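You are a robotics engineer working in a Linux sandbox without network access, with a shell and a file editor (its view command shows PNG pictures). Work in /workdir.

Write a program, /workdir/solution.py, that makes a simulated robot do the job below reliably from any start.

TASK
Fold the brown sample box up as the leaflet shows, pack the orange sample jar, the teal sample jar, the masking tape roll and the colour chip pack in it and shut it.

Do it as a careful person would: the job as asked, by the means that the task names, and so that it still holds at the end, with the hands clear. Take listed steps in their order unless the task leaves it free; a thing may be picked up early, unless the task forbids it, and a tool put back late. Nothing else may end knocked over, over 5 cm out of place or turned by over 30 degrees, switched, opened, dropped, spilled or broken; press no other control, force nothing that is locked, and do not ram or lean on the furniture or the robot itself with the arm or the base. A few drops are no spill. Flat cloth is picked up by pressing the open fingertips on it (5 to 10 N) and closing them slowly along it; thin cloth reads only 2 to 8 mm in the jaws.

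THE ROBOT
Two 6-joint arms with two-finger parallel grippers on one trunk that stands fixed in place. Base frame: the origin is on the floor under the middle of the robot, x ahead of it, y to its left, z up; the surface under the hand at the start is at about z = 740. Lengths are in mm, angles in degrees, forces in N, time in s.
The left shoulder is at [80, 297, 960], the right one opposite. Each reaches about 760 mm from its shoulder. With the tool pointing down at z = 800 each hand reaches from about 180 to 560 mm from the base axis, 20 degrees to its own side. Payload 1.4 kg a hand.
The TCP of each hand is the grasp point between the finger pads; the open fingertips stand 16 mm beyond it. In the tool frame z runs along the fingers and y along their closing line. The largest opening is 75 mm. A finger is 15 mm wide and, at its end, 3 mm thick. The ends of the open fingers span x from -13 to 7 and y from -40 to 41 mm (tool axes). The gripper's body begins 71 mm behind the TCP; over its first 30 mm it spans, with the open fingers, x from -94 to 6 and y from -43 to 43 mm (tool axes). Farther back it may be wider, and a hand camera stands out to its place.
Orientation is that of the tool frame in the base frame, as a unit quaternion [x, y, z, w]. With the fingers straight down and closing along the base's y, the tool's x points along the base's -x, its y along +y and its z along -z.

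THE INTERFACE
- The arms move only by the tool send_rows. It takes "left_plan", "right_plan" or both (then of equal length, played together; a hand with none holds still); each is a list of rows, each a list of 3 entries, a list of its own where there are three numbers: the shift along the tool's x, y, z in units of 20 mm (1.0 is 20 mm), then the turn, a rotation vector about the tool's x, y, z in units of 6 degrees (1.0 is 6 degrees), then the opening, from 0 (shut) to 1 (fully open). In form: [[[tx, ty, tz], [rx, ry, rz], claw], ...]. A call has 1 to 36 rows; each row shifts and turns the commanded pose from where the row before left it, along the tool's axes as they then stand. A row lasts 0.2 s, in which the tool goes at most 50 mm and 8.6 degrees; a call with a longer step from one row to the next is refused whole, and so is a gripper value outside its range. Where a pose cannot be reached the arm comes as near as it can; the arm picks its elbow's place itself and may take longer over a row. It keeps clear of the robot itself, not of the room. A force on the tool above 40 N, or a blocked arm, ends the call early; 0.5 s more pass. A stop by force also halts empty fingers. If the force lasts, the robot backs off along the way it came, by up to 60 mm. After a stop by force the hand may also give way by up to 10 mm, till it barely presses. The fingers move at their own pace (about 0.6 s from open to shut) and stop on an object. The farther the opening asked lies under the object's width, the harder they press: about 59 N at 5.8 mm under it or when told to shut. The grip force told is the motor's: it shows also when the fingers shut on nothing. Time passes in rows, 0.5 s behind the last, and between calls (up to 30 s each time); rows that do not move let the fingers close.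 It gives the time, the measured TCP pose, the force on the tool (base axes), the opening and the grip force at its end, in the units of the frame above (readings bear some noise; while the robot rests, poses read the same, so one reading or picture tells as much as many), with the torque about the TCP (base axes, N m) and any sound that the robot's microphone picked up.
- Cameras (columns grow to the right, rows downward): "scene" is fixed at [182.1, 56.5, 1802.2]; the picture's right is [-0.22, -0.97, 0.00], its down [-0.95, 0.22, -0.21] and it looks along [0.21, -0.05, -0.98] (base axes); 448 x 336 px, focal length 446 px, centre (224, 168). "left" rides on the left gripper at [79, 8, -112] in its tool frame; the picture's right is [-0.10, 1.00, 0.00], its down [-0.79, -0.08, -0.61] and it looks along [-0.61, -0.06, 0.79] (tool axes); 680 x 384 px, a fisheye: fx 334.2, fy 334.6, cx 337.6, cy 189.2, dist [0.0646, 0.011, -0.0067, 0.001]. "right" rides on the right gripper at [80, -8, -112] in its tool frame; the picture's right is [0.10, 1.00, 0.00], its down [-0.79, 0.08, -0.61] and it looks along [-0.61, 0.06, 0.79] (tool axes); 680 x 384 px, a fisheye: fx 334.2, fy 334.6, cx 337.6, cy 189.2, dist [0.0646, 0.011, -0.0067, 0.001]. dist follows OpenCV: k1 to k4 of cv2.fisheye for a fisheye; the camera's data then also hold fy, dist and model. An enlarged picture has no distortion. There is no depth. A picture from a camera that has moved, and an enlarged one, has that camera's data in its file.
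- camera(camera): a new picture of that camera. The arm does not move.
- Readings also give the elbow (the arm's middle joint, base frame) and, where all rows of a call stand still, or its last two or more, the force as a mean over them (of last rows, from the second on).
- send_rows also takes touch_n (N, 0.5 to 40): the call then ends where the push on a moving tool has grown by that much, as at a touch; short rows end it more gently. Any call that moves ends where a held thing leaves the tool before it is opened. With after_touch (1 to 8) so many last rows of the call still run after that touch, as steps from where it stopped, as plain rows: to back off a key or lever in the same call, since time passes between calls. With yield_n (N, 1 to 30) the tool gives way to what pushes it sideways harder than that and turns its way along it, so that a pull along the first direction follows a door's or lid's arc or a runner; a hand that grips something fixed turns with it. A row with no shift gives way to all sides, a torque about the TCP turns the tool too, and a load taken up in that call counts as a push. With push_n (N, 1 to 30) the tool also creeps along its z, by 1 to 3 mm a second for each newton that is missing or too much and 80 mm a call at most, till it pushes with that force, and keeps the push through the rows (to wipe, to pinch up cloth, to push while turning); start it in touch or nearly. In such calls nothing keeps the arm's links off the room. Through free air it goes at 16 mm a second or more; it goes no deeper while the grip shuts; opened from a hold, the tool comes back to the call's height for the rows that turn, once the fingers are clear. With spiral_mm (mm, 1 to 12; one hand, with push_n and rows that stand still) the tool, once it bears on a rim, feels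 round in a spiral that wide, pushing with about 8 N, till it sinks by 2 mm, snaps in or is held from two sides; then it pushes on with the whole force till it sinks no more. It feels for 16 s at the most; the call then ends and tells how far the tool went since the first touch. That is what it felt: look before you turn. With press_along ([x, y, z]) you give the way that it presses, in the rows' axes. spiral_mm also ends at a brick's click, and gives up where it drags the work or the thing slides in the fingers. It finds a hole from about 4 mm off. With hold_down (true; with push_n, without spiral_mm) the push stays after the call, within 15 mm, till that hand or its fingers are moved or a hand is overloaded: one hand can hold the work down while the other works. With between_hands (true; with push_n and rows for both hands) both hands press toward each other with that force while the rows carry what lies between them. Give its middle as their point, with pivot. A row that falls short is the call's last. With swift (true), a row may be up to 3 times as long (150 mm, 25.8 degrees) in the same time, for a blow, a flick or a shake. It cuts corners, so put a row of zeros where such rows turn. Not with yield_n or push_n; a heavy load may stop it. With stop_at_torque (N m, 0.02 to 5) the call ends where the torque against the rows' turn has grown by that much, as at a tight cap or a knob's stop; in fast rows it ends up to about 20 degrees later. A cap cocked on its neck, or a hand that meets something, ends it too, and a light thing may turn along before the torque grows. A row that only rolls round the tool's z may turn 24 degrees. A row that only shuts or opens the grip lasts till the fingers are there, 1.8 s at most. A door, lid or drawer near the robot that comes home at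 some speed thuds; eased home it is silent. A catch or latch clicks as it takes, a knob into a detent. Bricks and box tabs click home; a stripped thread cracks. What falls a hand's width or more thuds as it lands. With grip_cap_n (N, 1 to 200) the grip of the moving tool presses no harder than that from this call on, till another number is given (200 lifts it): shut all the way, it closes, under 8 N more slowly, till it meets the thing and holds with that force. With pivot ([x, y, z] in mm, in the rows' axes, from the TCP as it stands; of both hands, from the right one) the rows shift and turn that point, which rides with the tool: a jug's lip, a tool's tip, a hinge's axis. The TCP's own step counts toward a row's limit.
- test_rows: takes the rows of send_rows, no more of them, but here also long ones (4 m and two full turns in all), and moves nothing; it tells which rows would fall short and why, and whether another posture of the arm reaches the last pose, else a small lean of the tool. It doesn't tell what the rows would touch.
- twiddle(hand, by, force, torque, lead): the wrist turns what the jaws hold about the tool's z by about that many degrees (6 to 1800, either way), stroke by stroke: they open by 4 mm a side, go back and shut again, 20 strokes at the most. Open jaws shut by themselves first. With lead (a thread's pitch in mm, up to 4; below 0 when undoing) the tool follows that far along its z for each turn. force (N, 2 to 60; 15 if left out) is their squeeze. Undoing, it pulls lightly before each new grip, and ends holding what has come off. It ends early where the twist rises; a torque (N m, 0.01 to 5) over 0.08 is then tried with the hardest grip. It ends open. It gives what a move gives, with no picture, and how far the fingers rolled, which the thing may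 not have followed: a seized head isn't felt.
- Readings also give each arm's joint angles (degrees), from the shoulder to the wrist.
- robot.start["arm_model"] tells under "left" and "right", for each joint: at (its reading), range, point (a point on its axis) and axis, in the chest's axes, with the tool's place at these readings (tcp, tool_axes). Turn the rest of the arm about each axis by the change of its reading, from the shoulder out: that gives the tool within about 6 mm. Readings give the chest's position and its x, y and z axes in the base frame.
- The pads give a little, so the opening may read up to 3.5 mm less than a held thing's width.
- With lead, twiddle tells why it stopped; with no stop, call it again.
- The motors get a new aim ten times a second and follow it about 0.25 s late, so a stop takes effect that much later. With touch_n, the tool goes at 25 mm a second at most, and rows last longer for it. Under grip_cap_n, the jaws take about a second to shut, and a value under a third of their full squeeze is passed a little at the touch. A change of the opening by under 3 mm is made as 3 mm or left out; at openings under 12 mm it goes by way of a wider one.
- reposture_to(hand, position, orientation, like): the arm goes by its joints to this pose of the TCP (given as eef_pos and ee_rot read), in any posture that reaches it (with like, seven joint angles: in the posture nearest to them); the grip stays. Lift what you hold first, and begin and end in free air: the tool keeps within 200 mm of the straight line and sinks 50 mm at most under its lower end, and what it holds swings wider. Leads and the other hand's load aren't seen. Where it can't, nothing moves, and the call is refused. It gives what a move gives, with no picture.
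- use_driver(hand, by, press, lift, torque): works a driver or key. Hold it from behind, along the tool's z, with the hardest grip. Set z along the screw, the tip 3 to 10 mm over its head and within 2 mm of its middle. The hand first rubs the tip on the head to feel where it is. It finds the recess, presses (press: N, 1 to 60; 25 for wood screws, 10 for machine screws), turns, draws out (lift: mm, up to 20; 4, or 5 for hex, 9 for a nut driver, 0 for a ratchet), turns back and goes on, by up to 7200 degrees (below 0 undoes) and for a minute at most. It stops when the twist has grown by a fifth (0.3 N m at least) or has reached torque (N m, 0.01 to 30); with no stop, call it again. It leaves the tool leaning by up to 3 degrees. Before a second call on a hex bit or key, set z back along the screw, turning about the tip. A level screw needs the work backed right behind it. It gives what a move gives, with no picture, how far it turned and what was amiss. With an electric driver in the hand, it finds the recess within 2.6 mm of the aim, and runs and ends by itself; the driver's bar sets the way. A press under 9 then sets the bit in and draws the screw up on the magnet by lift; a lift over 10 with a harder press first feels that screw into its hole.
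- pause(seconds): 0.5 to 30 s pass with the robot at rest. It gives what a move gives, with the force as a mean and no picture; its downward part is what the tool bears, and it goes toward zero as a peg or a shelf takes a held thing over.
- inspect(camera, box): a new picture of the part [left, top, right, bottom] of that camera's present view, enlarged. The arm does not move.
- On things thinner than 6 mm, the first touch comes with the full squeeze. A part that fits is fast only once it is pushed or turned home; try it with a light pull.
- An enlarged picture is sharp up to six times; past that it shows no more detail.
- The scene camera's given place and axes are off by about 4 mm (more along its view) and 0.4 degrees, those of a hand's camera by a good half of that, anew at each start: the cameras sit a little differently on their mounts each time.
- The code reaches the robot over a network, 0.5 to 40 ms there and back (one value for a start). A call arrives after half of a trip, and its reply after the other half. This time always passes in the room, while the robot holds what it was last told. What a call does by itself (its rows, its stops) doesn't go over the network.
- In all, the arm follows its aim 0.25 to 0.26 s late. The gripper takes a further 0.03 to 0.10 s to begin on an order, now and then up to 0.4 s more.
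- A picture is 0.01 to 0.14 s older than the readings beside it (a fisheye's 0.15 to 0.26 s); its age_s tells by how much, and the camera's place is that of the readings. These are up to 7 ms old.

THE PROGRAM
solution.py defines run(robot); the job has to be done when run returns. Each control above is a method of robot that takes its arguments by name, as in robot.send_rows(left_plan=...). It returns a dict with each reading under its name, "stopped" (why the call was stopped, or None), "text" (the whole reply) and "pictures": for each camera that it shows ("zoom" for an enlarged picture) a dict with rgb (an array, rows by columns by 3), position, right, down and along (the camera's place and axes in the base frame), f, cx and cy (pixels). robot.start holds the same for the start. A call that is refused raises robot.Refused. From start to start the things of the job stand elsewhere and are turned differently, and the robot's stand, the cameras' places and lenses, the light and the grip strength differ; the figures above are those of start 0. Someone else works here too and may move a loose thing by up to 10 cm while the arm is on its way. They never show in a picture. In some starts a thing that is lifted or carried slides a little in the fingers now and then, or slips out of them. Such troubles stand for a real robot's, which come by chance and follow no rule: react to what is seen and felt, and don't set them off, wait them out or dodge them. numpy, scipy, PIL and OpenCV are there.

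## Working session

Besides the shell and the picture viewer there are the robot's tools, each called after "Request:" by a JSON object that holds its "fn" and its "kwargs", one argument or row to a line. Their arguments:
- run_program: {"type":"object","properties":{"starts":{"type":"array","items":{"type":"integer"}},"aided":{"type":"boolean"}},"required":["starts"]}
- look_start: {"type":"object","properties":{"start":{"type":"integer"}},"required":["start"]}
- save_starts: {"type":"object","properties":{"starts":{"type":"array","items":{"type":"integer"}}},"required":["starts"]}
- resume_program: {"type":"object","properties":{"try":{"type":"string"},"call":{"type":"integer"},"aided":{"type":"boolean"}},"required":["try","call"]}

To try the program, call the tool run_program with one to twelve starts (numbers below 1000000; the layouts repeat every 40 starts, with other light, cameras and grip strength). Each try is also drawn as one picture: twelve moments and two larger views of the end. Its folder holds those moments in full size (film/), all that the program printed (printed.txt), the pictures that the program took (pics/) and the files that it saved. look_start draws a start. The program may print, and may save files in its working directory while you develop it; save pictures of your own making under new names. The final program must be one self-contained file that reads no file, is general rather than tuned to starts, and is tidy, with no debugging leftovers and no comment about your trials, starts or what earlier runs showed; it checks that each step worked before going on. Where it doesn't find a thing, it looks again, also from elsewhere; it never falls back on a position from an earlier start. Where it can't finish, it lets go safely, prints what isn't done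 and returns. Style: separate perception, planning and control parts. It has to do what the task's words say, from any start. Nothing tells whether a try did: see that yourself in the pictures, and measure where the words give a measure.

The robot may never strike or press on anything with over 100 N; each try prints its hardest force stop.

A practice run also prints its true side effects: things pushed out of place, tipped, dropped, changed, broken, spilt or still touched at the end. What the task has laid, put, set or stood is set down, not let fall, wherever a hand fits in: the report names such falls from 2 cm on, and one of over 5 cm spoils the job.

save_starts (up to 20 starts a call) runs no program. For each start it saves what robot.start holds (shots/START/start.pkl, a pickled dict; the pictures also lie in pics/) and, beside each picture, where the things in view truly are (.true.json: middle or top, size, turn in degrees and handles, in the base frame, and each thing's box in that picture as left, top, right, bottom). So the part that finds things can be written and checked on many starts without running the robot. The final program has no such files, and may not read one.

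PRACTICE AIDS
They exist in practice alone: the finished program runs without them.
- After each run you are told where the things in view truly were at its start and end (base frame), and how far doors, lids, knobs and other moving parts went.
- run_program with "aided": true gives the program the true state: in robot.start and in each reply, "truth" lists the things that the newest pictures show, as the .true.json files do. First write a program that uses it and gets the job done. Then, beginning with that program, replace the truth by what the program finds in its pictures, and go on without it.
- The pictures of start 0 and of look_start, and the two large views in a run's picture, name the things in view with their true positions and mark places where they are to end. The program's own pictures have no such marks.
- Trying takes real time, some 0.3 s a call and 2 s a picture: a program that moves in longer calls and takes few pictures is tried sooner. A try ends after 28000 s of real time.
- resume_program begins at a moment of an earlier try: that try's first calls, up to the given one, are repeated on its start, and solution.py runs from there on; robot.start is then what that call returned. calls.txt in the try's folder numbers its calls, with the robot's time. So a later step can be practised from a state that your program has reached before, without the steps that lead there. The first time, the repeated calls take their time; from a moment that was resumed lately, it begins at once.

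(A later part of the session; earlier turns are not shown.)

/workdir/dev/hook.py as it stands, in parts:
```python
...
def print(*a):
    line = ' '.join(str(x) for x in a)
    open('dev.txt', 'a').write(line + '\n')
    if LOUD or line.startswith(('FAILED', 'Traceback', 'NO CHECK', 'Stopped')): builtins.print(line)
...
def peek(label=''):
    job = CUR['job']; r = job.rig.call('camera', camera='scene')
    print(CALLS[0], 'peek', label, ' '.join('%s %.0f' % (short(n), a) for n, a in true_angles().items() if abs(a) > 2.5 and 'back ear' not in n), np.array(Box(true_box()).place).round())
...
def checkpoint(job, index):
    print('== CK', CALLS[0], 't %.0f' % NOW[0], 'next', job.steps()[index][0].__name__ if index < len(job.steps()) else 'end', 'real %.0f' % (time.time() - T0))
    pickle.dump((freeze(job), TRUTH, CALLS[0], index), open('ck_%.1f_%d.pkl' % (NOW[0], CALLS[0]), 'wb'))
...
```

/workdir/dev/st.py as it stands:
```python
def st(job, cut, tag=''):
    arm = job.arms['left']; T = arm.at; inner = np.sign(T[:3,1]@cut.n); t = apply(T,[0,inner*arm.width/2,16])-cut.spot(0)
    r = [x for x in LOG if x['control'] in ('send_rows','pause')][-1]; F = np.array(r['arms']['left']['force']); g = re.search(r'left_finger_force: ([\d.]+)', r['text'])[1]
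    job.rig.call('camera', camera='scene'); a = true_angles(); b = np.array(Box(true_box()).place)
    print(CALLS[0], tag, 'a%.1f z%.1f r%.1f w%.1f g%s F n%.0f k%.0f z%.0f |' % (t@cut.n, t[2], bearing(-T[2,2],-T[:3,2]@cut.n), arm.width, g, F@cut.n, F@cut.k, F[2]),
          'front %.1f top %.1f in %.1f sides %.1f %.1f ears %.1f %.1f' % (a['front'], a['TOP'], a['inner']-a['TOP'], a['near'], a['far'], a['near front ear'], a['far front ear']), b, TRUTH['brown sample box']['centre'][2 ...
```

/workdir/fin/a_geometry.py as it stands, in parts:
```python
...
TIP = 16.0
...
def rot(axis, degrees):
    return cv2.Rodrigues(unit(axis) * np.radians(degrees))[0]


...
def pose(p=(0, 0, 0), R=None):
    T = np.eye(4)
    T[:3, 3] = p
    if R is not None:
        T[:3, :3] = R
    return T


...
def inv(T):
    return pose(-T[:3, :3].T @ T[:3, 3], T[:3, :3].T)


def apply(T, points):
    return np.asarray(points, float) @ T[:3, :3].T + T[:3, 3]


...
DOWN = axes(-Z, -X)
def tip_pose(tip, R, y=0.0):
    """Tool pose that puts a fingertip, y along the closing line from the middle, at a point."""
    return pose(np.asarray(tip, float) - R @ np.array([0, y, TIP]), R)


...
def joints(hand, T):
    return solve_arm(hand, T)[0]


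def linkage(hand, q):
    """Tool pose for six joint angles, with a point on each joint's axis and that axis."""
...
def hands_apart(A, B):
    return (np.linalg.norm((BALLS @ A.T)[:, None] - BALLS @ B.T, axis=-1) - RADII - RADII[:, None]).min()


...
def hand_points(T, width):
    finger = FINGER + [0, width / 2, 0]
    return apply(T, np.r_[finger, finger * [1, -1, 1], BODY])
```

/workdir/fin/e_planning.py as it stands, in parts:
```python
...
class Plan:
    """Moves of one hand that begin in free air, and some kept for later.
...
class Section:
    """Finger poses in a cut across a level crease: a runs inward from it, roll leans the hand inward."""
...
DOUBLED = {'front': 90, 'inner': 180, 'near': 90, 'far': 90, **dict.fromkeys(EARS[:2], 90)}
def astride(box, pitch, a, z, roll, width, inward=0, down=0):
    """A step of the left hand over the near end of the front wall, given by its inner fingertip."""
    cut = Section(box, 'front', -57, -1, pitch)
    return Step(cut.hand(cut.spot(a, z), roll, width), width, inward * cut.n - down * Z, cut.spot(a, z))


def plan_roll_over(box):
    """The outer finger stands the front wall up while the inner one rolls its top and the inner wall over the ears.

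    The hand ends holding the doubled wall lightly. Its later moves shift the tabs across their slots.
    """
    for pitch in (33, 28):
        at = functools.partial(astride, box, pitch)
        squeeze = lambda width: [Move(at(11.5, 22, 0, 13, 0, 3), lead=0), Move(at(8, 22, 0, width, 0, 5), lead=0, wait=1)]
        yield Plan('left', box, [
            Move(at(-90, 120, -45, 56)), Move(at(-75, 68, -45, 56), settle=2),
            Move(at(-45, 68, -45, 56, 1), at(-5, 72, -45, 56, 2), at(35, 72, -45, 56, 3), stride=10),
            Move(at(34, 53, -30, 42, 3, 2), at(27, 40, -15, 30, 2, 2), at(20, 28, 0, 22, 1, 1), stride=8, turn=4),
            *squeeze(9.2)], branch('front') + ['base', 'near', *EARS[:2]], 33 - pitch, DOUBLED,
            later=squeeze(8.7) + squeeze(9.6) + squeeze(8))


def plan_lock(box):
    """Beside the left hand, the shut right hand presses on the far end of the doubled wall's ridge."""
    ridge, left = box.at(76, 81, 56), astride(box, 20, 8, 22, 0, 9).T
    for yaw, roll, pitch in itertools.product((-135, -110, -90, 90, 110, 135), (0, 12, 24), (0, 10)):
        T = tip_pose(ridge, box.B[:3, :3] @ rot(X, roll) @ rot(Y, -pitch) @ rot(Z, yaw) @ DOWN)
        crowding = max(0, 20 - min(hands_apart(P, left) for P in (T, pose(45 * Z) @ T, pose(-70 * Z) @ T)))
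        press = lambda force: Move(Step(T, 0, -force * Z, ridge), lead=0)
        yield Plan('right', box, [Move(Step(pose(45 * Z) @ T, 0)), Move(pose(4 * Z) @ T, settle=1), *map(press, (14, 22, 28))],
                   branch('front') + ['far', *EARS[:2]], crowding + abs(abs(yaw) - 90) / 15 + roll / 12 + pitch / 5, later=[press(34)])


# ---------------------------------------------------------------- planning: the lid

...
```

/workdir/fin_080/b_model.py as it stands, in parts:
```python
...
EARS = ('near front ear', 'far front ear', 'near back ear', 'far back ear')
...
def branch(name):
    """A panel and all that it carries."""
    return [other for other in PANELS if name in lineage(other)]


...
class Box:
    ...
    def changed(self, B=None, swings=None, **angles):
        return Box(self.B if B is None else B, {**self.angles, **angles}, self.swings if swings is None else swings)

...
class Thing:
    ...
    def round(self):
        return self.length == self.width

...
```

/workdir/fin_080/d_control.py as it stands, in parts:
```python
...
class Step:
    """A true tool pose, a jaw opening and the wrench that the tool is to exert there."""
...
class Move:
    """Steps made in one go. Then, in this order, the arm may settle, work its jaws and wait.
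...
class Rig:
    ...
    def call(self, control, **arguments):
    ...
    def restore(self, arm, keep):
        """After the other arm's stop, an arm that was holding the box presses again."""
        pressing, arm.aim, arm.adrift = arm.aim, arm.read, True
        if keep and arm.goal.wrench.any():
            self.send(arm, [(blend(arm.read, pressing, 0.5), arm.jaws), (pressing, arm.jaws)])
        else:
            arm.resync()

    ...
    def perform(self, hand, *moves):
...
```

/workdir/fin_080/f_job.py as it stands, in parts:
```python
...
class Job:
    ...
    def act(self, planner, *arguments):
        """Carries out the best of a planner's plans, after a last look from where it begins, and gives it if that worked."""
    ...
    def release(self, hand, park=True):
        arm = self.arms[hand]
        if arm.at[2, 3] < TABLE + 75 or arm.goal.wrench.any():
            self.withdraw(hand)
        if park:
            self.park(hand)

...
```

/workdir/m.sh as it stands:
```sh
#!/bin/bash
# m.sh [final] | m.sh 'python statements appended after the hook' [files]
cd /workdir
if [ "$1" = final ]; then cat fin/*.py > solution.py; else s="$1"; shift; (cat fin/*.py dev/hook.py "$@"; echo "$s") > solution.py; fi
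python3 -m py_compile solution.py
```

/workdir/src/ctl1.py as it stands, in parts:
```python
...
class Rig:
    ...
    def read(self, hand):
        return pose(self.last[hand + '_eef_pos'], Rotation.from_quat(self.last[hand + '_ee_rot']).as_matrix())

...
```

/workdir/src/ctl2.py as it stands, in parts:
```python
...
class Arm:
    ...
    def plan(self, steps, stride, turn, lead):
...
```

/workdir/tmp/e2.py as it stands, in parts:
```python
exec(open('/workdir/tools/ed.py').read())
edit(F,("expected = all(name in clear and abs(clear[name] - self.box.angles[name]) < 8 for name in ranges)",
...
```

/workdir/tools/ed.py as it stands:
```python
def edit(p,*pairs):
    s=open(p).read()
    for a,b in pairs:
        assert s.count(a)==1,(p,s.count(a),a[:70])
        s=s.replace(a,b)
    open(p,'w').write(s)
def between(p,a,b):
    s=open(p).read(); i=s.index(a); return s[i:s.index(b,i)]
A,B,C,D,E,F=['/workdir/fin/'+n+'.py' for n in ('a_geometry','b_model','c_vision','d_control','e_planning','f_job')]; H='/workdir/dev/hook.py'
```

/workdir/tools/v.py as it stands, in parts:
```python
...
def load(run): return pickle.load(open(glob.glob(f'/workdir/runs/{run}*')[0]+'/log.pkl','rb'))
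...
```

```bash
cd /workdir && cut -c1-200 runs/082_start2/dev.txt | tail; cat > tmp/pb.py <<'EOF'
import pickle,re,glob,numpy as np,collections
exec(''.join(open(f).read() for f in sorted(glob.glob('fin/[a-e]*.py'))))
o=pickle.load(open('runs/082_start2/probe.pkl','rb'))
print(collections.Counter(re.sub(r'[\d.]+','#',x[8])[:200] for x in o).most_common(6))
rs=sorted([(round(hands_apart(x[5],x[6]),0),round(hands_apart(x[5],x[7]),0),x[:5],'OK' if 'every row' in x[8] else 'meet' if 'other arm' in x[8] else 'x') for x in o])
print([(r[0],r[3]) for r in rs])
for r in rs:
    if r[3]=='OK' and r[2][4]==30: print(r)
EOF
python3 tmp/pb.py
```

```text
424  a15.3 z15.0 r-0.8 w18.5 g4.0 F n-1 k-2 z4 | front 90.0 top 46.5 in 119.8 sides 87.5 87.6 ears 89.6 89.6 [ 422. -163.    0.] 741.0
426  a11.7 z4.4 r-0.7 w17.1 g2.5 F n-1 k2 z8 | front 90.4 top 48.6 in 121.6 sides 87.5 87.6 ears 89.9 89.9 [ 418. -162.   -1.] 742.0
428  a8.2 z6.2 r-0.4 w13.2 g5.8 F n-1 k1 z0 | front 90.5 top 52.7 in 121.8 sides 87.6 87.7 ears 89.9 89.9 [ 417. -163.   -2.] 742.0
   !! 429 stopped in row 1 (left hand): the held thing left the tool
   !! 430 stopped in row 1 (left hand): the held thing left the tool
433  a2.7 z5.4 r0.2 w9.2 g7.1 F n-2 k-2 z1 | front 90.5 top 59.8 in 119.6 sides 87.8 87.9 ears 90.0 90.0 [ 415. -162.   -1.] 742.0
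== CK 598 t 862 next fold_front real 131
[('every row is in reach', 114), ('right hand would fall short: row #, # (row #: joint # at its end (# is at the shoulder); short by # mm and # degrees; another posture of the arm reaches the last pose)', 9), ('right hand would fall short: row # (row #: the arm would meet the other arm; short by # mm and # degrees; no clear posture reaches the last pose from here; it does with the tool turned by [#, #, -#] d', 7), ('right hand would fall short: row #, # (row #: joint # at its end (# is at the shoulder); short by # mm and # degrees; no clear posture reaches the last pose from here)', 7), ('right hand would fall short: row # (row #: the arm would meet the other arm; short by # mm and # degrees; no clear posture reaches the last pose from here; it does with the tool turned by [#, #, #] de', 6), ('right hand would fall short: row #, # (row #: joint # at its end (# is at the shoulder); short by # mm and # degrees; no clear posture reaches the last pose from here; it does with the tool turned by ', 6)]
[(np.float64(-123.0), 'x'), (np.float64(-119.0), 'x'), (np.float64(-112.0), 'meet'), (np.float64(-111.0), 'meet'), (np.float64(-106.0), 'x'), (np.float64(-102.0), 'meet'), (np.float64(-96.0), 'x'), (np.float64(-96.0), 'meet'), (np.float64(-95.0), 'meet'), (np.float64(-95.0), 'x'), (np.float64(-93.0), 'x'), (np.float64(-92.0), 'x'), (np.float64(-91.0), 'meet'), (np.float64(-89.0), 'OK'), (np.float64(-87.0), 'OK'), (np.float64(-85.0), 'OK'), (np.float64(-84.0), 'meet'), (np.float64(-84.0), 'meet'), (np.float64(-84.0), 'meet'), (np.float64(-81.0), 'meet'), (np.float64(-81.0), 'meet'), (np.float64(-81.0), 'x'), (np.float64(-79.0), 'x'), (np.float64(-79.0), 'x'), (np.float64(-78.0), 'OK'), (np.float64(-78.0), 'meet'), (np.float64(-78.0), 'x'),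 (np.float64(-75.0), 'meet'), (np.float64(-75.0), 'OK'), (np.float64(-73.0), 'OK'), (np.float64(-73.0), 'OK'), (np.float64(-69.0), 'meet'), (np.float64(-69.0), 'x'), (np.float64(-68.0), 'x'), (np.float64(-67.0), 'x'), (np.float64(-67.0), 'meet'), (np.float64(-66.0), 'meet'), (np.float64(-66.0), 'OK'), (np.float64(-64.0), 'meet'), (np.float64(-63.0), 'OK'), (np.float64(-62.0), 'x'), (np.float64(-61.0), 'x'), (np.float64(-60.0), 'meet'), (np.float64(-60.0), 'x'), (np.float64(-60.0), 'OK'), (np.float64(-60.0), 'OK'), (np.float64(-59.0), 'meet'), (np.float64(-59.0), 'OK'), (np.float64(-58.0), 'meet'), (np.float64(-57.0), 'x'), (np.float64(-57.0), 'OK'), (np.float64(-55.0), 'OK'), (np.float64(-55.0), 'OK'), (np.float64(-53.0), 'OK'), (np.float64(-53.0), 'OK'), (np.float64(-53.0), 'meet'), (np.float64(-51.0), 'OK'), (np.float64(-51.0), 'OK'), (np.float64(-50.0), 'OK'), (np.float64(-48.0), 'x'), (np.float64(-47.0), 'x'), (np.float64(-47.0), 'x'), (np.float64(-47.0), 'OK'), (np.float64(-47.0), 'OK'), (np.float64(-46.0), 'OK'), (np.float64(-45.0), 'OK'), (np.float64(-45.0), 'OK'), (np.float64(-43.0), 'meet'), (np.float64(-43.0), 'OK'), (np.float64(-42.0), 'OK'), (np.float64(-42.0), 'OK'), (np.float64(-42.0), 'OK'), (np.float64(-42.0), 'OK'), (np.float64(-42.0), 'OK'), (np.float64(-42.0), 'meet'), (np.float64(-41.0), 'meet'), (np.float64(-41.0), 'OK'), (np.float64(-41.0), 'OK'), (np.float64(-40.0), 'OK'), (np.float64(-40.0), 'OK'), (np.float64(-39.0), 'OK'), (np.float64(-39.0), 'x'), (np.float64(-38.0), 'OK'), (np.float64(-38.0), 'OK'), (np.float64(-37.0), 'meet'), (np.float64(-37.0), 'OK'), (np.float64(-35.0), 'OK'), (np.float64(-35.0), 'OK'), (np.float64(-34.0), 'OK'), (np.float64(-33.0), 'OK'), (np.float64(-32.0), 'OK'), (np.float64(-32.0), 'OK'), (np.float64(-31.0), 'OK'), (np.float64(-31.0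), 'OK'), (np.float64(-31.0), 'OK'), (np.float64(-29.0), 'OK'), (np.float64(-28.0), 'OK'), (np.float64(-28.0), 'OK'), (np.float64(-27.0), 'OK'), (np.float64(-27.0), 'OK'), (np.float64(-27.0), 'meet'), (np.float64(-25.0), 'OK'), (np.float64(-24.0), 'OK'), (np.float64(-24.0), 'OK'), (np.float64(-23.0), 'OK'), (np.float64(-23.0), 'OK'), (np.float64(-22.0), 'OK'), (np.float64(-22.0), 'OK'), (np.float64(-22.0), 'OK'), (np.float64(-22.0), 'OK'), (np.float64(-22.0), 'OK'), (np.float64(-21.0), 'OK'), (np.float64(-21.0), 'OK'), (np.float64(-21.0), 'OK'), (np.float64(-20.0), 'OK'), (np.float64(-20.0), 'OK'), (np.float64(-19.0), 'OK'), (np.float64(-19.0), 'OK'), (np.float64(-18.0), 'OK'), (np.float64(-17.0), 'OK'), (np.float64(-16.0), 'OK'), (np.float64(-16.0), 'OK'), (np.float64(-15.0), 'OK'), (np.float64(-14.0), 'OK'), (np.float64(-13.0), 'meet'), (np.float64(-11.0), 'OK'), (np.float64(-10.0), 'OK'), (np.float64(-10.0), 'OK'), (np.float64(-10.0), 'OK'), (np.float64(-10.0), 'OK'), (np.float64(-9.0), 'OK'), (np.float64(-9.0), 'OK'), (np.float64(-9.0), 'OK'), (np.float64(-9.0), 'OK'), (np.float64(-8.0), 'meet'), (np.float64(-8.0), 'OK'), (np.float64(-8.0), 'OK'), (np.float64(-8.0), 'OK'), (np.float64(-6.0), 'OK'), (np.float64(-4.0), 'OK'), (np.float64(-3.0), 'OK'), (np.float64(-3.0), 'OK'), (np.float64(-3.0), 'OK'), (np.float64(-2.0), 'OK'), (np.float64(-1.0), 'OK'), (np.float64(-1.0), 'OK'), (np.float64(1.0), 'OK'), (np.float64(1.0), 'OK'), (np.float64(2.0), 'OK'), (np.float64(4.0), 'OK'), (np.float64(4.0), 'OK'), (np.float64(8.0), 'OK'), (np.float64(10.0), 'OK'), (np.float64(10.0), 'OK'), (np.float64(10.0), 'OK'), (np.float64(10.0), 'OK'), (np.float64(11.0), 'OK'), (np.float64(11.0), 'OK'), (np.float64(12.0), 'OK'), (np.float64(12.0), 'OK'), (np.float64(17.0), 'OK'), (np.float64(18.0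), 'OK'), (np.float64(22.0), 'OK'), (np.float64(25.0), 'OK')]
(np.float64(-89.0), np.float64(-90.0), (84, 0, 0, 15, 30), 'OK')
(np.float64(-87.0), np.float64(-87.0), (70, 0, 0, 15, 30), 'OK')
(np.float64(-85.0), np.float64(-85.0), (50, 120, 15, 0, 30), 'OK')
(np.float64(-78.0), np.float64(-82.0), (50, 0, 0, 0, 30), 'OK')
(np.float64(-75.0), np.float64(-75.0), (50, 120, 30, 0, 30), 'OK')
(np.float64(-73.0), np.float64(-72.0), (50, 0, 0, 15, 30), 'OK')
(np.float64(-73.0), np.float64(-71.0), (50, 120, 0, 0, 30), 'OK')
(np.float64(-66.0), np.float64(-66.0), (70, 120, 15, 0, 30), 'OK')
(np.float64(-60.0), np.float64(-60.0), (50, 90, 15, 0, 30), 'OK')
(np.float64(-59.0), np.float64(-60.0), (70, 120, 30, 0, 30), 'OK')
(np.float64(-57.0), np.float64(-58.0), (50, 90, 30, 0, 30), 'OK')
(np.float64(-55.0), np.float64(-55.0), (84, 90, 0, 15, 30), 'OK')
(np.float64(-55.0), np.float64(-54.0), (70, 120, 0, 0, 30), 'OK')
(np.float64(-53.0), np.float64(-55.0), (84, 0, 15, 15, 30), 'OK')
(np.float64(-53.0), np.float64(-53.0), (84, 120, 15, 0, 30), 'OK')
(np.float64(-51.0), np.float64(-55.0), (50, 0, 15, 0, 30), 'OK')
(np.float64(-51.0), np.float64(-52.0), (50, -90, 30, 15, 30), 'OK')
(np.float64(-50.0), np.float64(-52.0), (70, 0, 15, 15, 30), 'OK')
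(np.float64(-47.0), np.float64(-48.0), (70, -90, 0, 15, 30), 'OK')
(np.float64(-47.0), np.float64(-48.0), (84, 120, 30, 0, 30), 'OK')
(np.float64(-46.0), np.float64(-45.0), (50, 90, 0, 0, 30), 'OK')
(np.float64(-42.0), np.float64(-46.0), (70, 0, 15, 0, 30), 'OK')
(np.float64(-42.0), np.float64(-43.0), (50, 0, 15, 15, 30), 'OK')
(np.float64(-41.0), np.float64(-41.0), (70, 90, 15, 0, 30), 'OK')
(np.float64(-38.0), np.float64(-40.0), (50, -90, 0, 0, 30), 'OK')
(np.float64(-38.0), np.float64(-39.0), (70, 90, 30, 0, 30), 'OK')
(np.float64(-37.0), np.float64(-38.0), (84, -90, 0, 15, 30), 'OK')
(np.float64(-35.0), np.float64(-34.0), (70, -90, 15, 15, 30), 'OK')
(np.float64(-32.0), np.float64(-36.0), (84, 0, 15, 0, 30), 'OK')
(np.float64(-31.0), np.float64(-32.0), (70, -90, 30, 15, 30), 'OK')
(np.float64(-27.0), np.float64(-27.0), (84, 90, 15, 0, 30), 'OK')
(np.float64(-25.0), np.float64(-26.0), (84, 90, 30, 0, 30), 'OK')
(np.float64(-22.0), np.float64(-21.0), (84, -90, 15, 15, 30), 'OK')
(np.float64(-21.0), np.float64(-23.0), (70, -90, 0, 0, 30), 'OK')
(np.float64(-20.0), np.float64(-22.0), (84, 0, 30, 15, 30), 'OK')
(np.float64(-19.0), np.float64(-20.0), (70, 0, 30, 15, 30), 'OK')
(np.float64(-18.0), np.float64(-20.0), (50, 0, 30, 15, 30), 'OK')
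(np.float64(-17.0), np.float64(-18.0), (84, -90, 30, 15, 30), 'OK')
(np.float64(-16.0), np.float64(-18.0), (50, -90, 15, 0, 30), 'OK')
(np.float64(-15.0), np.float64(-18.0), (50, 0, 30, 0, 30), 'OK')
(np.float64(-9.0), np.float64(-13.0), (70, 0, 30, 0, 30), 'OK')
(np.float64(-9.0), np.float64(-11.0), (84, -90, 0, 0, 30), 'OK')
(np.float64(-9.0), np.float64(-10.0), (50, -90, 30, 0, 30), 'OK')
(np.float64(-3.0), np.float64(-6.0), (84, 0, 30, 0, 30), 'OK')
(np.float64(-2.0), np.float64(-4.0), (70, -90, 15, 0, 30), 'OK')
(np.float64(8.0), np.float64(7.0), (84, -90, 15, 0, 30), 'OK')
(np.float64(11.0), np.float64(10.0), (70, -90, 30, 0, 30), 'OK')
(np.float64(25.0), np.float64(24.0), (84, -90, 30, 0, 30), 'OK')
```

```bash
cd /workdir && cat > /tmp/e1.py <<'EOF'
exec(open('tools/ed.py').read())
s=open(E).read()
a=s.index('def plan_roll_over(box):'); b=s.index('# ---------------------------------------------------------------- planning: the lid')
s=s[:a]+'''def plan_roll_over(box):
    """The outer finger stands the front wall up while the inner one rolls its top and the inner wall over the ears.

    The hand ends on the base, holding the doubled wall lightly. Its later moves shift the tabs across their slots.
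    """
    for pitch in (33, 28):
        at = functools.partial(astride, box, pitch)
        squeeze = lambda width: [Move(at(10, 0, 0, 13, 0, 6), lead=0), Move(at(8, 0, 0, width, 0, 6), lead=0, wait=1)]
        yield Plan('left', box, [
            Move(at(-90, 120, -45, 56)), Move(at(-75, 66, -45, 56), settle=2),
            Move(at(-45, 66, -45, 56, 1), at(-5, 68, -45, 56, 2, 1), at(35, 66, -45, 56, 3, 3), stride=10),
            Move(at(34, 50, -30, 42, 3, 5), at(27, 38, -15, 30, 2, 7), at(20, 22, 0, 22, 1, 8), at(16, 0, 0, 18, 0, 8), stride=8, turn=4),
            *squeeze(9.2)], branch('front') + ['base', 'near', *EARS[:2]], (33 - pitch) / 2, DOUBLED,
            later=squeeze(8.2) + squeeze(10.2))


def plan_lock(box):
    """Beside the left hand, the shut right hand presses on the far end of the doubled wall's ridge."""
    ridge, left = box.at(74, 81, 56), astride(box, 30, 8, 0, 0, 9).T
    for yaw, roll, pitch in itertools.product((-110, -90, -70, -45), (8, 16, 24), (0, 8, 16)):
        T = tip_pose(ridge, box.B[:3, :3] @ rot(X, roll) @ rot(Y, -pitch) @ rot(Z, yaw) @ DOWN)
        crowding = max(0, -15 - min(hands_apart(P, left) for P in (T, pose(45 * Z) @ T, pose(-70 * Z) @ T)))
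        press = lambda force: Move(Step(T, 0, -force * Z, ridge), lead=0)
        yield Plan('right', box, [Move(Step(pose(45 * Z) @ T, 0)), Move(pose(4 * Z) @ T, settle=1), *map(press, (14, 22, 28))],
                   branch('front') + ['far', *EARS[:2]], crowding / 2 + abs(yaw + 90) / 15 + roll / 12 + pitch / 8, later=[press(34)])


'''+s[b:]
open(E,'w').write(s)
EOF
python3 /tmp/e1.py
cat > dev/x.py <<'EOF'
def EXTRA(job):
    box = job.cutbox; cut = Section(box, 'front', -57, -1, 20)
    job.box = job.box.changed(pose([-10, 6, 0]) @ box.B)
    def carry_out(plan):
        for i, m in enumerate(plan.moves + plan.later):
            job.rig.perform('right', m); st(job, cut, 'R%d' % i); r = job.arms['right']
            print('    right tip', apply(inv(plan.box.B) @ r.at, TIP * Z), r.force, 'apart %.0f' % hands_apart(r.at, job.arms['left'].at), 'clicks', job.rig.clicks)
        return plan
    job.carry_out = carry_out
    job.act(plan_lock); del job.carry_out
    print('min apart', min(hands_apart(x['arms']['right']['at'], x['arms']['left']['at']) for x in LOG))
    job.release('left'); peek('left off'); job.release('right', park=False); peek('right off')
    job.rig.call('pause', seconds=0.5); checkpoint(job, 3)
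EOF
./m.sh "STOP='none'" dev/st.py dev/x.py
```

```text
(no output)
```

Request:
{"fn": "resume_program", "kwargs": {
  "try": "082_start2",
  "call": 598,
  "aided": true
}}

```text
start 2: the program ran to its end; ended at 880 s after 13 calls; force stops 0; side effects: none; picture: runs/083_start2/film.png
truly, at the start (base frame, mm): brown sample box middle [454.0, -108.0, 741.0], turned 174.0 degrees; orange sample jar middle [427.0, 251.0, 759.0], turned -94.0 degrees; brown sample box inside top [453.0, -110.0, 743.0], turned 174.0 degrees; teal sample jar middle [422.0, 175.0, 759.0], turned -94.0 degrees; masking tape roll middle [517.0, 242.0, 753.0], turned 176.0 degrees; colour chip pack middle [512.0, 167.0, 753.0], turned -94.0 degrees; brown sample box right side middle [336.0, -95.0, 741.0], turned to 0.0 degrees (shut 90.0, open 0.0); brown sample box right front ear middle [348.0, 16.0, 741.0], turned to -0.0 degrees (shut 90.0, open 0.0); brown sample box right back ear middle [324.0, -207.0, 741.0], turned to 0.0 degrees (shut 90.0, open 0.0); picking tray middle [473.0, 209.0, 747.0], turned -94.0 degrees; brown sample box front wall middle [466.0, 5.0, 741.0], turned to -0.0 degrees (shut 90.0, open 0.0); brown sample box wall top middle [469.0, 34.0, 741.0], turned to -0.0 degrees (shut 90.0, open 0.0); brown sample box inner wall middle [472.0, 64.0, 741.0], turned to -0.0 degrees (shut 90.0, open 0.0); brown sample box back wall middle [442.0, -221.0, 741.0], turned to -0.0 degrees (shut 90.0, open 0.0); brown sample box right lid wing middle [323.0, -320.0, 741.0], turned to 0.0 degrees (shut 90.0, open 0.0); folded teal t-shirt middle [514.0, 478.0, 792.0], turned -90.0 degrees
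truly, at the end (base frame, mm): brown sample box middle [391.0, -143.0, 742.0], turned 178.0 degrees; orange sample jar middle [427.0, 251.0, 759.0], turned -94.0 degrees; brown sample box inside top [391.0, -145.0, 743.0], turned 178.0 degrees; teal sample jar middle [422.0, 175.0, 759.0], turned -94.0 degrees; masking tape roll middle [517.0, 242.0, 753.0], turned 176.0 degrees; colour chip pack middle [512.0, 167.0, 753.0], turned -94.0 degrees; brown sample box left back ear middle [452.0, -231.0, 769.0], turned to 85.9 degrees (shut 90.0, open 0.0); brown sample box left side middle [484.0, -146.0, 768.0], turned to 87.7 degrees (shut 90.0, open 0.0); brown sample box inner wall middle [394.0, -48.0, 800.0], turned to 72.2 degrees (shut 90.0, open 0.0); brown sample box right back ear middle [325.0, -227.0, 770.0], turned to 86.3 degrees (shut 90.0, open 0.0); brown sample box back wall middle [388.0, -257.0, 742.0], turned to -0.0 degrees (shut 90.0, open 0.0); brown sample box left front ear middle [457.0, -60.0, 769.0], turned to 86.4 degrees (shut 90.0, open 0.0); brown sample box right side middle [298.0, -141.0, 768.0], turned to 85.8 degrees (shut 90.0, open 0.0); brown sample box wall top middle [395.0, -24.0, 787.0], turned to 33.6 degrees (shut 90.0, open 0.0); brown sample box front wall middle [394.0, -41.0, 763.0], turned to 52.3 degrees (shut 90.0, open 0.0); brown sample box right front ear middle [330.0, -56.0, 770.0], turned to 85.9 degrees (shut 90.0, open 0.0)
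truly, parts that move: brown sample box right side turns from 90 (shut) to 0 (open) degrees: 0 at the start, 0 to 87.9 on the way, 85.8 at the end; brown sample box right front ear turns from 90 (shut) to 0 (open) degrees: -0 at the start, -0 to 90 on the way, 85.9 at the end; brown sample box right back ear turns from 90 (shut) to 0 (open) degrees: 0 at the start, 0 to 86.9 on the way, 86.3 at the end; brown sample box front wall turns from 90 (shut) to 0 (open) degrees: -0 at the start, -0 to 90.5 on the way, 52.3 at the end; brown sample box wall top turns from 90 (shut) to 0 (open) degrees: -0 at the start, -0 to 60.1 on the way, 33.6 at the end; brown sample box inner wall turns from 90 (shut) to 0 (open) degrees: -0 at the start, -0 to 121.8 on the way, 72.2 at the end; brown sample box back wall turns from 90 (shut) to 0 (open) degrees: -0 at the start, -0 to 0.7 on the way, -0 at the end; brown sample box right lid wing turns from 90 (shut) to 0 (open) degrees: 0 at the start, 0 to 0 on the way, 0 at the end
```

```bash
cd /workdir && cut -c1-200 runs/083_start2/dev.txt | tail -40
```

```text
   !! 600 right hand out of reach, approached as far as the arm can: row 7 (row 7: the arm would meet the other arm; short by 13.0 mm and 5.0 degrees)
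598-603 lock room 25 cost 2 None STOPPED
min apart 17.815898459420993
609 peek left off near 86 nfe 86 front 52 inner 106 far 88 ffe 90 TOP 34 [ 391. -143.   -2.]
610 peek right off near 86 nfe 86 front 52 inner 106 far 88 ffe 90 TOP 34 [ 391. -143.   -2.]
== CK 611 t 880 next fold_front real 58
```

```bash
cd /workdir && cat > tmp/pb.py <<'EOF'
import pickle,re,glob,numpy as np,collections
exec(''.join(open(f).read() for f in sorted(glob.glob('fin/[a-e]*.py'))))
from scipy.spatial import cKDTree
o=pickle.load(open('runs/082_start2/probe.pkl','rb'))
def pc(A,B): return cKDTree(hand_points(A,0)).query(hand_points(B,9))[0].min()
rs=sorted([(int(pc(x[5],x[6])),x[:5],'OK' if 'every row' in x[8] else 'meet'+re.search(r'row (\d): the arm would meet the other',x[8])[1] if 'other arm' in x[8] else 'x') for x in o])
print(' '.join('%d:%s'%(r[0],r[2]) for r in rs if r[2]!='x' and r[0]<70))
print([r for r in rs if r[2].startswith('meet') and r[0]>25])
print([(r[0],r[1][:4],r[2]) for r in rs if r[1][1]==90 and r[1][4]==0])
EOF
python3 tmp/pb.py; sed -n 1,20p fin/a_geometry.py
```

```text
0:meet3 0:meet3 1:OK 1:meet3 1:meet3 1:OK 1:meet3 1:OK 1:OK 1:meet3 1:meet3 1:OK 1:meet3 1:OK 1:meet3 1:OK 1:OK 1:meet3 1:meet3 1:meet3 2:OK 2:OK 2:OK 2:meet3 2:OK 2:meet3 2:OK 2:OK 2:meet3 2:meet3 2:OK 2:meet3 3:meet3 3:meet3 3:OK 3:OK 3:meet3 3:OK 3:OK 3:meet3 4:meet3 4:meet3 4:OK 4:OK 4:OK 4:OK 4:OK 5:OK 5:meet3 5:OK 5:OK 6:OK 6:OK 6:OK 6:OK 6:OK 9:OK 9:OK 10:OK 10:OK 11:OK 11:OK 11:OK 11:OK 11:OK 12:OK 12:OK 13:OK 13:OK 13:OK 14:OK 15:OK 16:OK 16:OK 18:OK 18:OK 18:OK 19:OK 21:OK 22:OK 22:OK 23:OK 23:OK 24:OK 24:OK 25:meet3 26:OK 27:OK 27:OK 28:OK 29:OK 29:OK 29:OK 30:OK 30:meet3 30:OK 30:OK 31:OK 31:OK 31:OK 31:OK 31:OK 31:OK 32:OK 32:OK 33:OK 33:OK 34:OK 34:OK 34:OK 34:OK 35:OK 36:OK 37:OK 40:OK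 41:OK 42:OK 42:OK 43:meet3 44:OK 44:OK 44:OK 44:OK 47:OK 49:OK 49:OK 50:OK 50:OK 51:OK 51:OK 53:OK 53:OK 54:OK 58:meet3 59:OK 62:OK 64:OK 64:OK 64:OK 66:OK 66:OK 67:OK
[(30, (50, 0, 0, 0, 0), 'meet3'), (43, (70, 90, 0, 0, 30), 'meet3'), (58, (84, 90, 0, 0, 30), 'meet3')]
[(9, (50, 90, 0, 15), 'OK'), (10, (50, 90, 15, 15), 'OK'), (11, (50, 90, 30, 15), 'OK'), (28, (70, 90, 0, 15), 'OK'), (29, (70, 90, 15, 15), 'OK'), (29, (70, 90, 30, 15), 'OK'), (31, (50, 90, 0, 0), 'OK'), (31, (50, 90, 15, 0), 'OK'), (32, (50, 90, 30, 0), 'OK'), (41, (84, 90, 0, 15), 'OK'), (42, (84, 90, 15, 15), 'OK'), (42, (84, 90, 30, 15), 'OK'), (49, (70, 90, 0, 0), 'OK'), (50, (70, 90, 15, 0), 'OK'), (51, (70, 90, 30, 0), 'OK'), (62, (84, 90, 0, 0), 'OK'), (64, (84, 90, 15, 0), 'OK'), (64, (84, 90, 30, 0), 'OK')]
"""Folds a mailer box from its flat blank, packs four things from a tray into it and shuts it.

Lengths are in mm, angles in degrees, forces in N. The parts of this file: geometry, the model of
the box, perception, control of the arms, planning of hand poses, and the job itself.
"""
import contextlib
import copy
import functools
import itertools
import re

import cv2
import numpy as np
from scipy import ndimage
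from scipy.optimize import least_squares
from scipy.spatial.transform import Rotation


class Failure(Exception):
    """A step of the job could not be done."""
```

```bash
cd /workdir && cat >> tmp/pb.py <<'EOF'
names=['tip','fing','body','cam','stalk','wrist','j4','fore']
def pts(h,T):
    L=linkage(h,joints(h,T))[1]
    return np.r_[apply(T,[[0,0,8],[-15,0,-30],[-41,0,-85],[87,0,-121],[40,0,-110],[-44,0,-166]]),[L[3],0.7*L[3]+0.3*L[2]]]
ok=[x for x in o if 'every row' in x[8]]; me=[x for x in o if 'row 3: the arm would meet the other' in x[8]]
D=lambda x: np.linalg.norm(pts('right',x[5])[:,None]-pts('left',x[6]),axis=-1)
mn=np.min([D(x) for x in ok],0); print(names); print(mn.round())
for x in me:
    d=D(x)-mn; i,j=np.unravel_index(d.argmin(),d.shape); print(x[:5],names[i],names[j],round(d.min()),re.search(r'short by [\d.]+ mm and [\d.]+',x[8])[0][9:],end=' | ')
EOF
python3 tmp/pb.py | tail -10
```

```text
['tip', 'fing', 'body', 'cam', 'stalk', 'wrist', 'j4', 'fore']
[[ 71. 105. 144. 220. 191. 214. 271. 332.]
 [ 59.  78. 119. 207. 171. 180. 233. 293.]
 [ 82.  67.  84. 199. 155. 136. 178. 237.]
 [ 80.  41.  24. 112.  65.  85. 135. 201.]
 [ 77.  45.  40. 156. 110. 117. 174. 230.]
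 [145. 121.  99. 221. 175. 117. 127. 176.]
 [211. 180. 140. 246. 209. 140. 115. 149.]
 [234. 196. 141. 246. 203. 111.  98. 127.]]
(50, 90, 0, 15, 30) wrist body -23 80.0 mm and 0.0 | (50, 90, 15, 15, 30) j4 wrist -32 80.0 mm and 0.0 | (50, 90, 30, 15, 30) j4 wrist -24 44.0 mm and 0.0 | (50, 120, 0, 15, 30) wrist body -48 129.0 mm and 0.0 | (50, 120, 15, 15, 30) j4 wrist -52 87.0 mm and 0.0 | (50, 120, 30, 15, 0) fing body 1 9.0 mm and 0.0 | (50, 120, 30, 15, 30) body cam -41 54.0 mm and 0.0 | (50, -90, 0, 15, 30) j4 wrist -15 44.0 mm and 0.0 | (50, -90, 15, 15, 30) wrist cam -8 12.0 mm and 0.0 | (50, 0, 0, 0, 0) cam fore -15 69.0 mm and 0.0 | (50, 0, 0, 15, 0) cam wrist -24 100.0 mm and 0.0 | (50, 0, 15, 15, 0) cam wrist -17 67.0 mm and 0.0 | (70, 90, 0, 0, 30) fore tip 0 10.0 mm and 0.0 | (70, 90, 0, 15, 30) wrist body -7 60.0 mm and 0.0 | (70, 90, 15, 15, 30) j4 wrist -15 36.0 mm and 0.0 | (70, 90, 30, 15, 30) j4 wrist -10 26.0 mm and 0.0 | (70, 120, 0, 15, 30) wrist body -33 101.0 mm and 0.0 | (70, 120, 15, 15, 30) j4 wrist -37 81.0 mm and 0.0 | (70, 120, 30, 15, 30) j4 wrist -27 44.0 mm and 0.0 | (70, 0, 0, 0, 30) fore tip 7 24.0 mm and 0.0 | (70, 0, 0, 15, 0) stalk j4 -8 88.0 mm and 0.0 | (84, 90, 0, 0, 30) fore tip -5 19.0 mm and 0.0 | (84, 90, 15, 15, 30) j4 body -6 19.0 mm and 0.0 | (84, 90, 30, 15, 30) j4 body -1 6.0 mm and 0.0 | (84, 120, 0, 0, 30) fore tip 0 5.0 mm and 0.0 | (84, 120, 0, 15, 30) wrist body -22 81.0 mm and 0.0 | (84, 120, 15, 15, 30) wrist body -25 61.0 mm and 0.0 | (84, 120, 30, 15, 30) j4 stalk -18 38.0 mm and 0.0 | 
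```

```bash
cd /workdir && cat >> tmp/pb.py <<'EOF'
print(); print([(r[0],r[1],r[2]) for r in rs if r[1][1]==-90 and r[1][0]>50])
EOF
python3 tmp/pb.py | tail -1
cat > /tmp/e1.py <<'EOF'
exec(open('tools/ed.py').read())
s=open(E).read()
a=s.index('def plan_lock(box):'); b=s.index('# ---------------------------------------------------------------- planning: the lid')
s=s[:a]+'''def plan_lock(box):
    """The shut right hand comes round the left one and presses on the far end of the doubled wall's ridge."""
    ridge = box.at(76, 81, 56)
    for roll, pitch in itertools.product((16, 24), (0, 8, 14)):
        R = box.B[:3, :3] @ rot(X, roll) @ rot(Y, -pitch) @ rot(Z, -90) @ DOWN
        T, aside = tip_pose(ridge, R), tip_pose(box.at(85, -45, 100), R)
        press = lambda force: Move(Step(T, 0, -force * Z, ridge), lead=0)
        yield Plan('right', box, [Move(Step(aside, 0)), Move(pose(35 * Z) @ T), Move(pose(4 * Z) @ T, settle=1), *map(press, (14, 22, 28))],
                   branch('front') + ['far', *EARS[:2]], (roll - 16) / 8 + pitch / 4, later=[press(34), Move(T, pose(35 * Z) @ T, aside)])


'''+s[b:]
open(E,'w').write(s)
EOF
python3 /tmp/e1.py
sed -i 's/plan.moves + plan.later/plan.moves + plan.later[:1]/' dev/x.py; ./m.sh "STOP='none'" dev/st.py dev/x.py
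```

```text
[(5, (70, -90, 0, 15, 30), 'OK'), (6, (84, -90, 0, 15, 30), 'OK'), (9, (70, -90, 15, 15, 30), 'OK'), (13, (70, -90, 30, 15, 30), 'OK'), (18, (84, -90, 15, 15, 30), 'OK'), (26, (84, -90, 30, 15, 30), 'OK'), (31, (70, -90, 0, 15, 0), 'OK'), (31, (70, -90, 15, 15, 0), 'OK'), (31, (70, -90, 30, 15, 0), 'OK'), (37, (70, -90, 0, 0, 30), 'OK'), (44, (84, -90, 0, 15, 0), 'OK'), (44, (84, -90, 15, 15, 0), 'OK'), (44, (84, -90, 30, 15, 0), 'OK'), (47, (70, -90, 15, 0, 30), 'OK'), (50, (70, -90, 30, 0, 30), 'OK'), (51, (84, -90, 0, 0, 30), 'OK'), (53, (70, -90, 0, 0, 0), 'OK'), (53, (70, -90, 15, 0, 0), 'OK'), (54, (70, -90, 30, 0, 0), 'OK'), (59, (84, -90, 15, 0, 30), 'OK'), (64, (84, -90, 30, 0, 30), 'OK'), (66, (84, -90, 0, 0, 0), 'OK'), (66, (84, -90, 15, 0, 0), 'OK'), (67, (84, -90, 30, 0, 0), 'OK')]
```

Request:
{"fn": "resume_program", "kwargs": {
  "try": "082_start2",
  "call": 598,
  "aided": true
}}

```text
start 2: the program ran to its end; ended at 895 s after 32 calls; force stops 0; side effects: none; picture: runs/084_start2/film.png
truly, at the start (base frame, mm): brown sample box middle [454.0, -108.0, 741.0], turned 174.0 degrees; orange sample jar middle [427.0, 251.0, 759.0], turned -94.0 degrees; brown sample box inside top [453.0, -110.0, 743.0], turned 174.0 degrees; teal sample jar middle [422.0, 175.0, 759.0], turned -94.0 degrees; masking tape roll middle [517.0, 242.0, 753.0], turned 176.0 degrees; colour chip pack middle [512.0, 167.0, 753.0], turned -94.0 degrees; brown sample box right side middle [336.0, -95.0, 741.0], turned to 0.0 degrees (shut 90.0, open 0.0); brown sample box right front ear middle [348.0, 16.0, 741.0], turned to -0.0 degrees (shut 90.0, open 0.0); brown sample box right back ear middle [324.0, -207.0, 741.0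], turned to 0.0 degrees (shut 90.0, open 0.0); picking tray middle [473.0, 209.0, 747.0], turned -94.0 degrees; brown sample box front wall middle [466.0, 5.0, 741.0], turned to -0.0 degrees (shut 90.0, open 0.0); brown sample box wall top middle [469.0, 34.0, 741.0], turned to -0.0 degrees (shut 90.0, open 0.0); brown sample box inner wall middle [472.0, 64.0, 741.0], turned to -0.0 degrees (shut 90.0, open 0.0); brown sample box back wall middle [442.0, -221.0, 741.0], turned to -0.0 degrees (shut 90.0, open 0.0); brown sample box right lid wing middle [323.0, -320.0, 741.0], turned to 0.0 degrees (shut 90.0, open 0.0); folded teal t-shirt middle [514.0, 478.0, 792.0], turned -90.0 degrees
truly, at the end (base frame, mm): brown sample box middle [417.0, -160.0, 742.0], turned 178.0 degrees; orange sample jar middle [427.0, 251.0, 759.0], turned -94.0 degrees; brown sample box inside top [417.0, -162.0, 743.0], turned 178.0 degrees; teal sample jar middle [422.0, 175.0, 759.0], turned -94.0 degrees; masking tape roll middle [517.0, 242.0, 753.0], turned 176.0 degrees; colour chip pack middle [512.0, 167.0, 753.0], turned -94.0 degrees; brown sample box wall top middle [419.0, -77.0, 794.0], turned to 92.8 degrees (shut 90.0, open 0.0); brown sample box left side middle [508.0, -163.0, 768.0], turned to 89.7 degrees (shut 90.0, open 0.0); brown sample box inner wall middle [419.0, -81.0, 768.0], turned to 86.4 degrees (shut 90.0, open 0.0); brown sample box front wall middle [420.0, -74.0, 768.0], turned to 89.5 degrees (shut 90.0, open 0.0); brown sample box right front ear middle [357.0, -75.0, 768.0], turned to 89.6 degrees (shut 90.0, open 0.0); brown sample box left back ear middle [476.0, -248.0, 768.0], turned to 86.1 degrees (shut 90.0, open 0.0); brown sample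 box right side middle [325.0, -157.0, 768.0], turned to 89.7 degrees (shut 90.0, open 0.0); brown sample box right back ear middle [352.0, -243.0, 768.0], turned to 86.5 degrees (shut 90.0, open 0.0); brown sample box back wall middle [413.0, -274.0, 742.0], turned to -0.0 degrees (shut 90.0, open 0.0); brown sample box left lid wing middle [517.0, -388.0, 742.0], turned to 0.3 degrees (shut 90.0, open 0.0)
truly, parts that move: brown sample box right side turns from 90 (shut) to 0 (open) degrees: 0 at the start, 0 to 89.7 on the way, 89.7 at the end; brown sample box right front ear turns from 90 (shut) to 0 (open) degrees: -0 at the start, -0 to 90 on the way, 89.6 at the end; brown sample box right back ear turns from 90 (shut) to 0 (open) degrees: 0 at the start, 0 to 86.5 on the way, 86.5 at the end; brown sample box front wall turns from 90 (shut) to 0 (open) degrees: -0 at the start, -0 to 90.5 on the way, 89.5 at the end; brown sample box wall top turns from 90 (shut) to 0 (open) degrees: -0 at the start, -0 to 94.1 on the way, 92.8 at the end; brown sample box inner wall turns from 90 (shut) to 0 (open) degrees: -0 at the start, -0 to 119.6 on the way, 86.4 at the end; brown sample box back wall turns from 90 (shut) to 0 (open) degrees: -0 at the start, -0.1 to 0.1 on the way, -0 at the end; brown sample box right lid wing turns from 90 (shut) to 0 (open) degrees: 0 at the start, 0 to 0 on the way, 0 at the end
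```

```bash
cd /workdir && cut -c1-200 runs/084_start2/dev.txt | tail -40
```

```text
604 R0 a1.9 z5.8 r0.5 w9.2 g7.1 F n-3 k-1 z-0 | front 90.5 top 60.1 in 119.4 sides 87.9 87.9 ears 90.0 90.0 [ 415. -162.   -1.] 742.0
    right tip [ 82.7 -45.1  99. ] [-6.   0.1  0.1] apart 87 clicks 0
606 R1 a1.8 z5.8 r0.5 w9.2 g7.1 F n-2 k-2 z0 | front 90.5 top 60.2 in 119.3 sides 87.9 87.9 ears 90.0 90.0 [ 415. -162.   -1.] 742.0
    right tip [71.6 81.9 89.4] [-6.  -1.1  0.7] apart 11 clicks 0
611 R2 a1.9 z5.9 r0.5 w9.2 g7.2 F n-2 k-2 z1 | front 90.5 top 60.2 in 119.3 sides 87.9 88.0 ears 90.0 90.0 [ 415. -162.   -1.] 742.0
    right tip [74.7 80.7 58.9] [-5.4 -0.4  0.7] apart 7 clicks 0
613 R3 a1.9 z5.8 r0.5 w9.2 g7.6 F n-2 k-1 z-1 | front 90.5 top 60.4 in 119.1 sides 88.0 88.0 ears 90.0 90.0 [ 414. -162.   -1.] 742.0
    right tip [74.7 77.2 53.3] [ 0.5  0.8 13.7] apart 7 clicks 0
615 R4 a1.8 z5.8 r0.5 w9.2 g7.1 F n-1 k0 z-1 | front 90.4 top 60.9 in 118.6 sides 88.0 88.0 ears 90.0 90.0 [ 414. -162.   -1.] 742.0
    right tip [73.  76.5 50.5] [-0.7 -0.3 22.5] apart 6 clicks 0
617 R5 a1.8 z5.8 r0.5 w9.2 g7.6 F n-1 k-1 z-1 | front 90.3 top 64.6 in 115.2 sides 88.1 88.1 ears 89.8 89.9 [ 414. -162.   -1.] 742.0
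    right tip [70.5 75.3 46.3] [-2.  -0.9 26.7] apart 4 clicks 0
619 R6 a1.8 z5.6 r0.5 w9.2 g7.4 F n-3 k1 z-2 | front 90.3 top 69.0 in 111.0 sides 88.2 88.3 ears 89.8 89.9 [ 414. -161.   -1.] 742.0
    right tip [68.3 74.8 41.9] [ 1.6 -1.6 31.6] apart 3 clicks 0
598-619 lock room 11 cost 1 al 0.91/119 [ 4.6 -3.9  2.2 -1.2] 
min apart 2.6347041865205085
   !! 621 heard: click, click
625 peek left off near 90 nfe 90 front 90 inner 180 far 90 ffe 90 TOP 94 [ 415. -161.   -1.]
629 peek right off near 90 nfe 90 front 90 inner 179 far 90 ffe 90 TOP 93 [ 417. -160.   -2.]
== CK 630 t 895 next fold_front real 61
```

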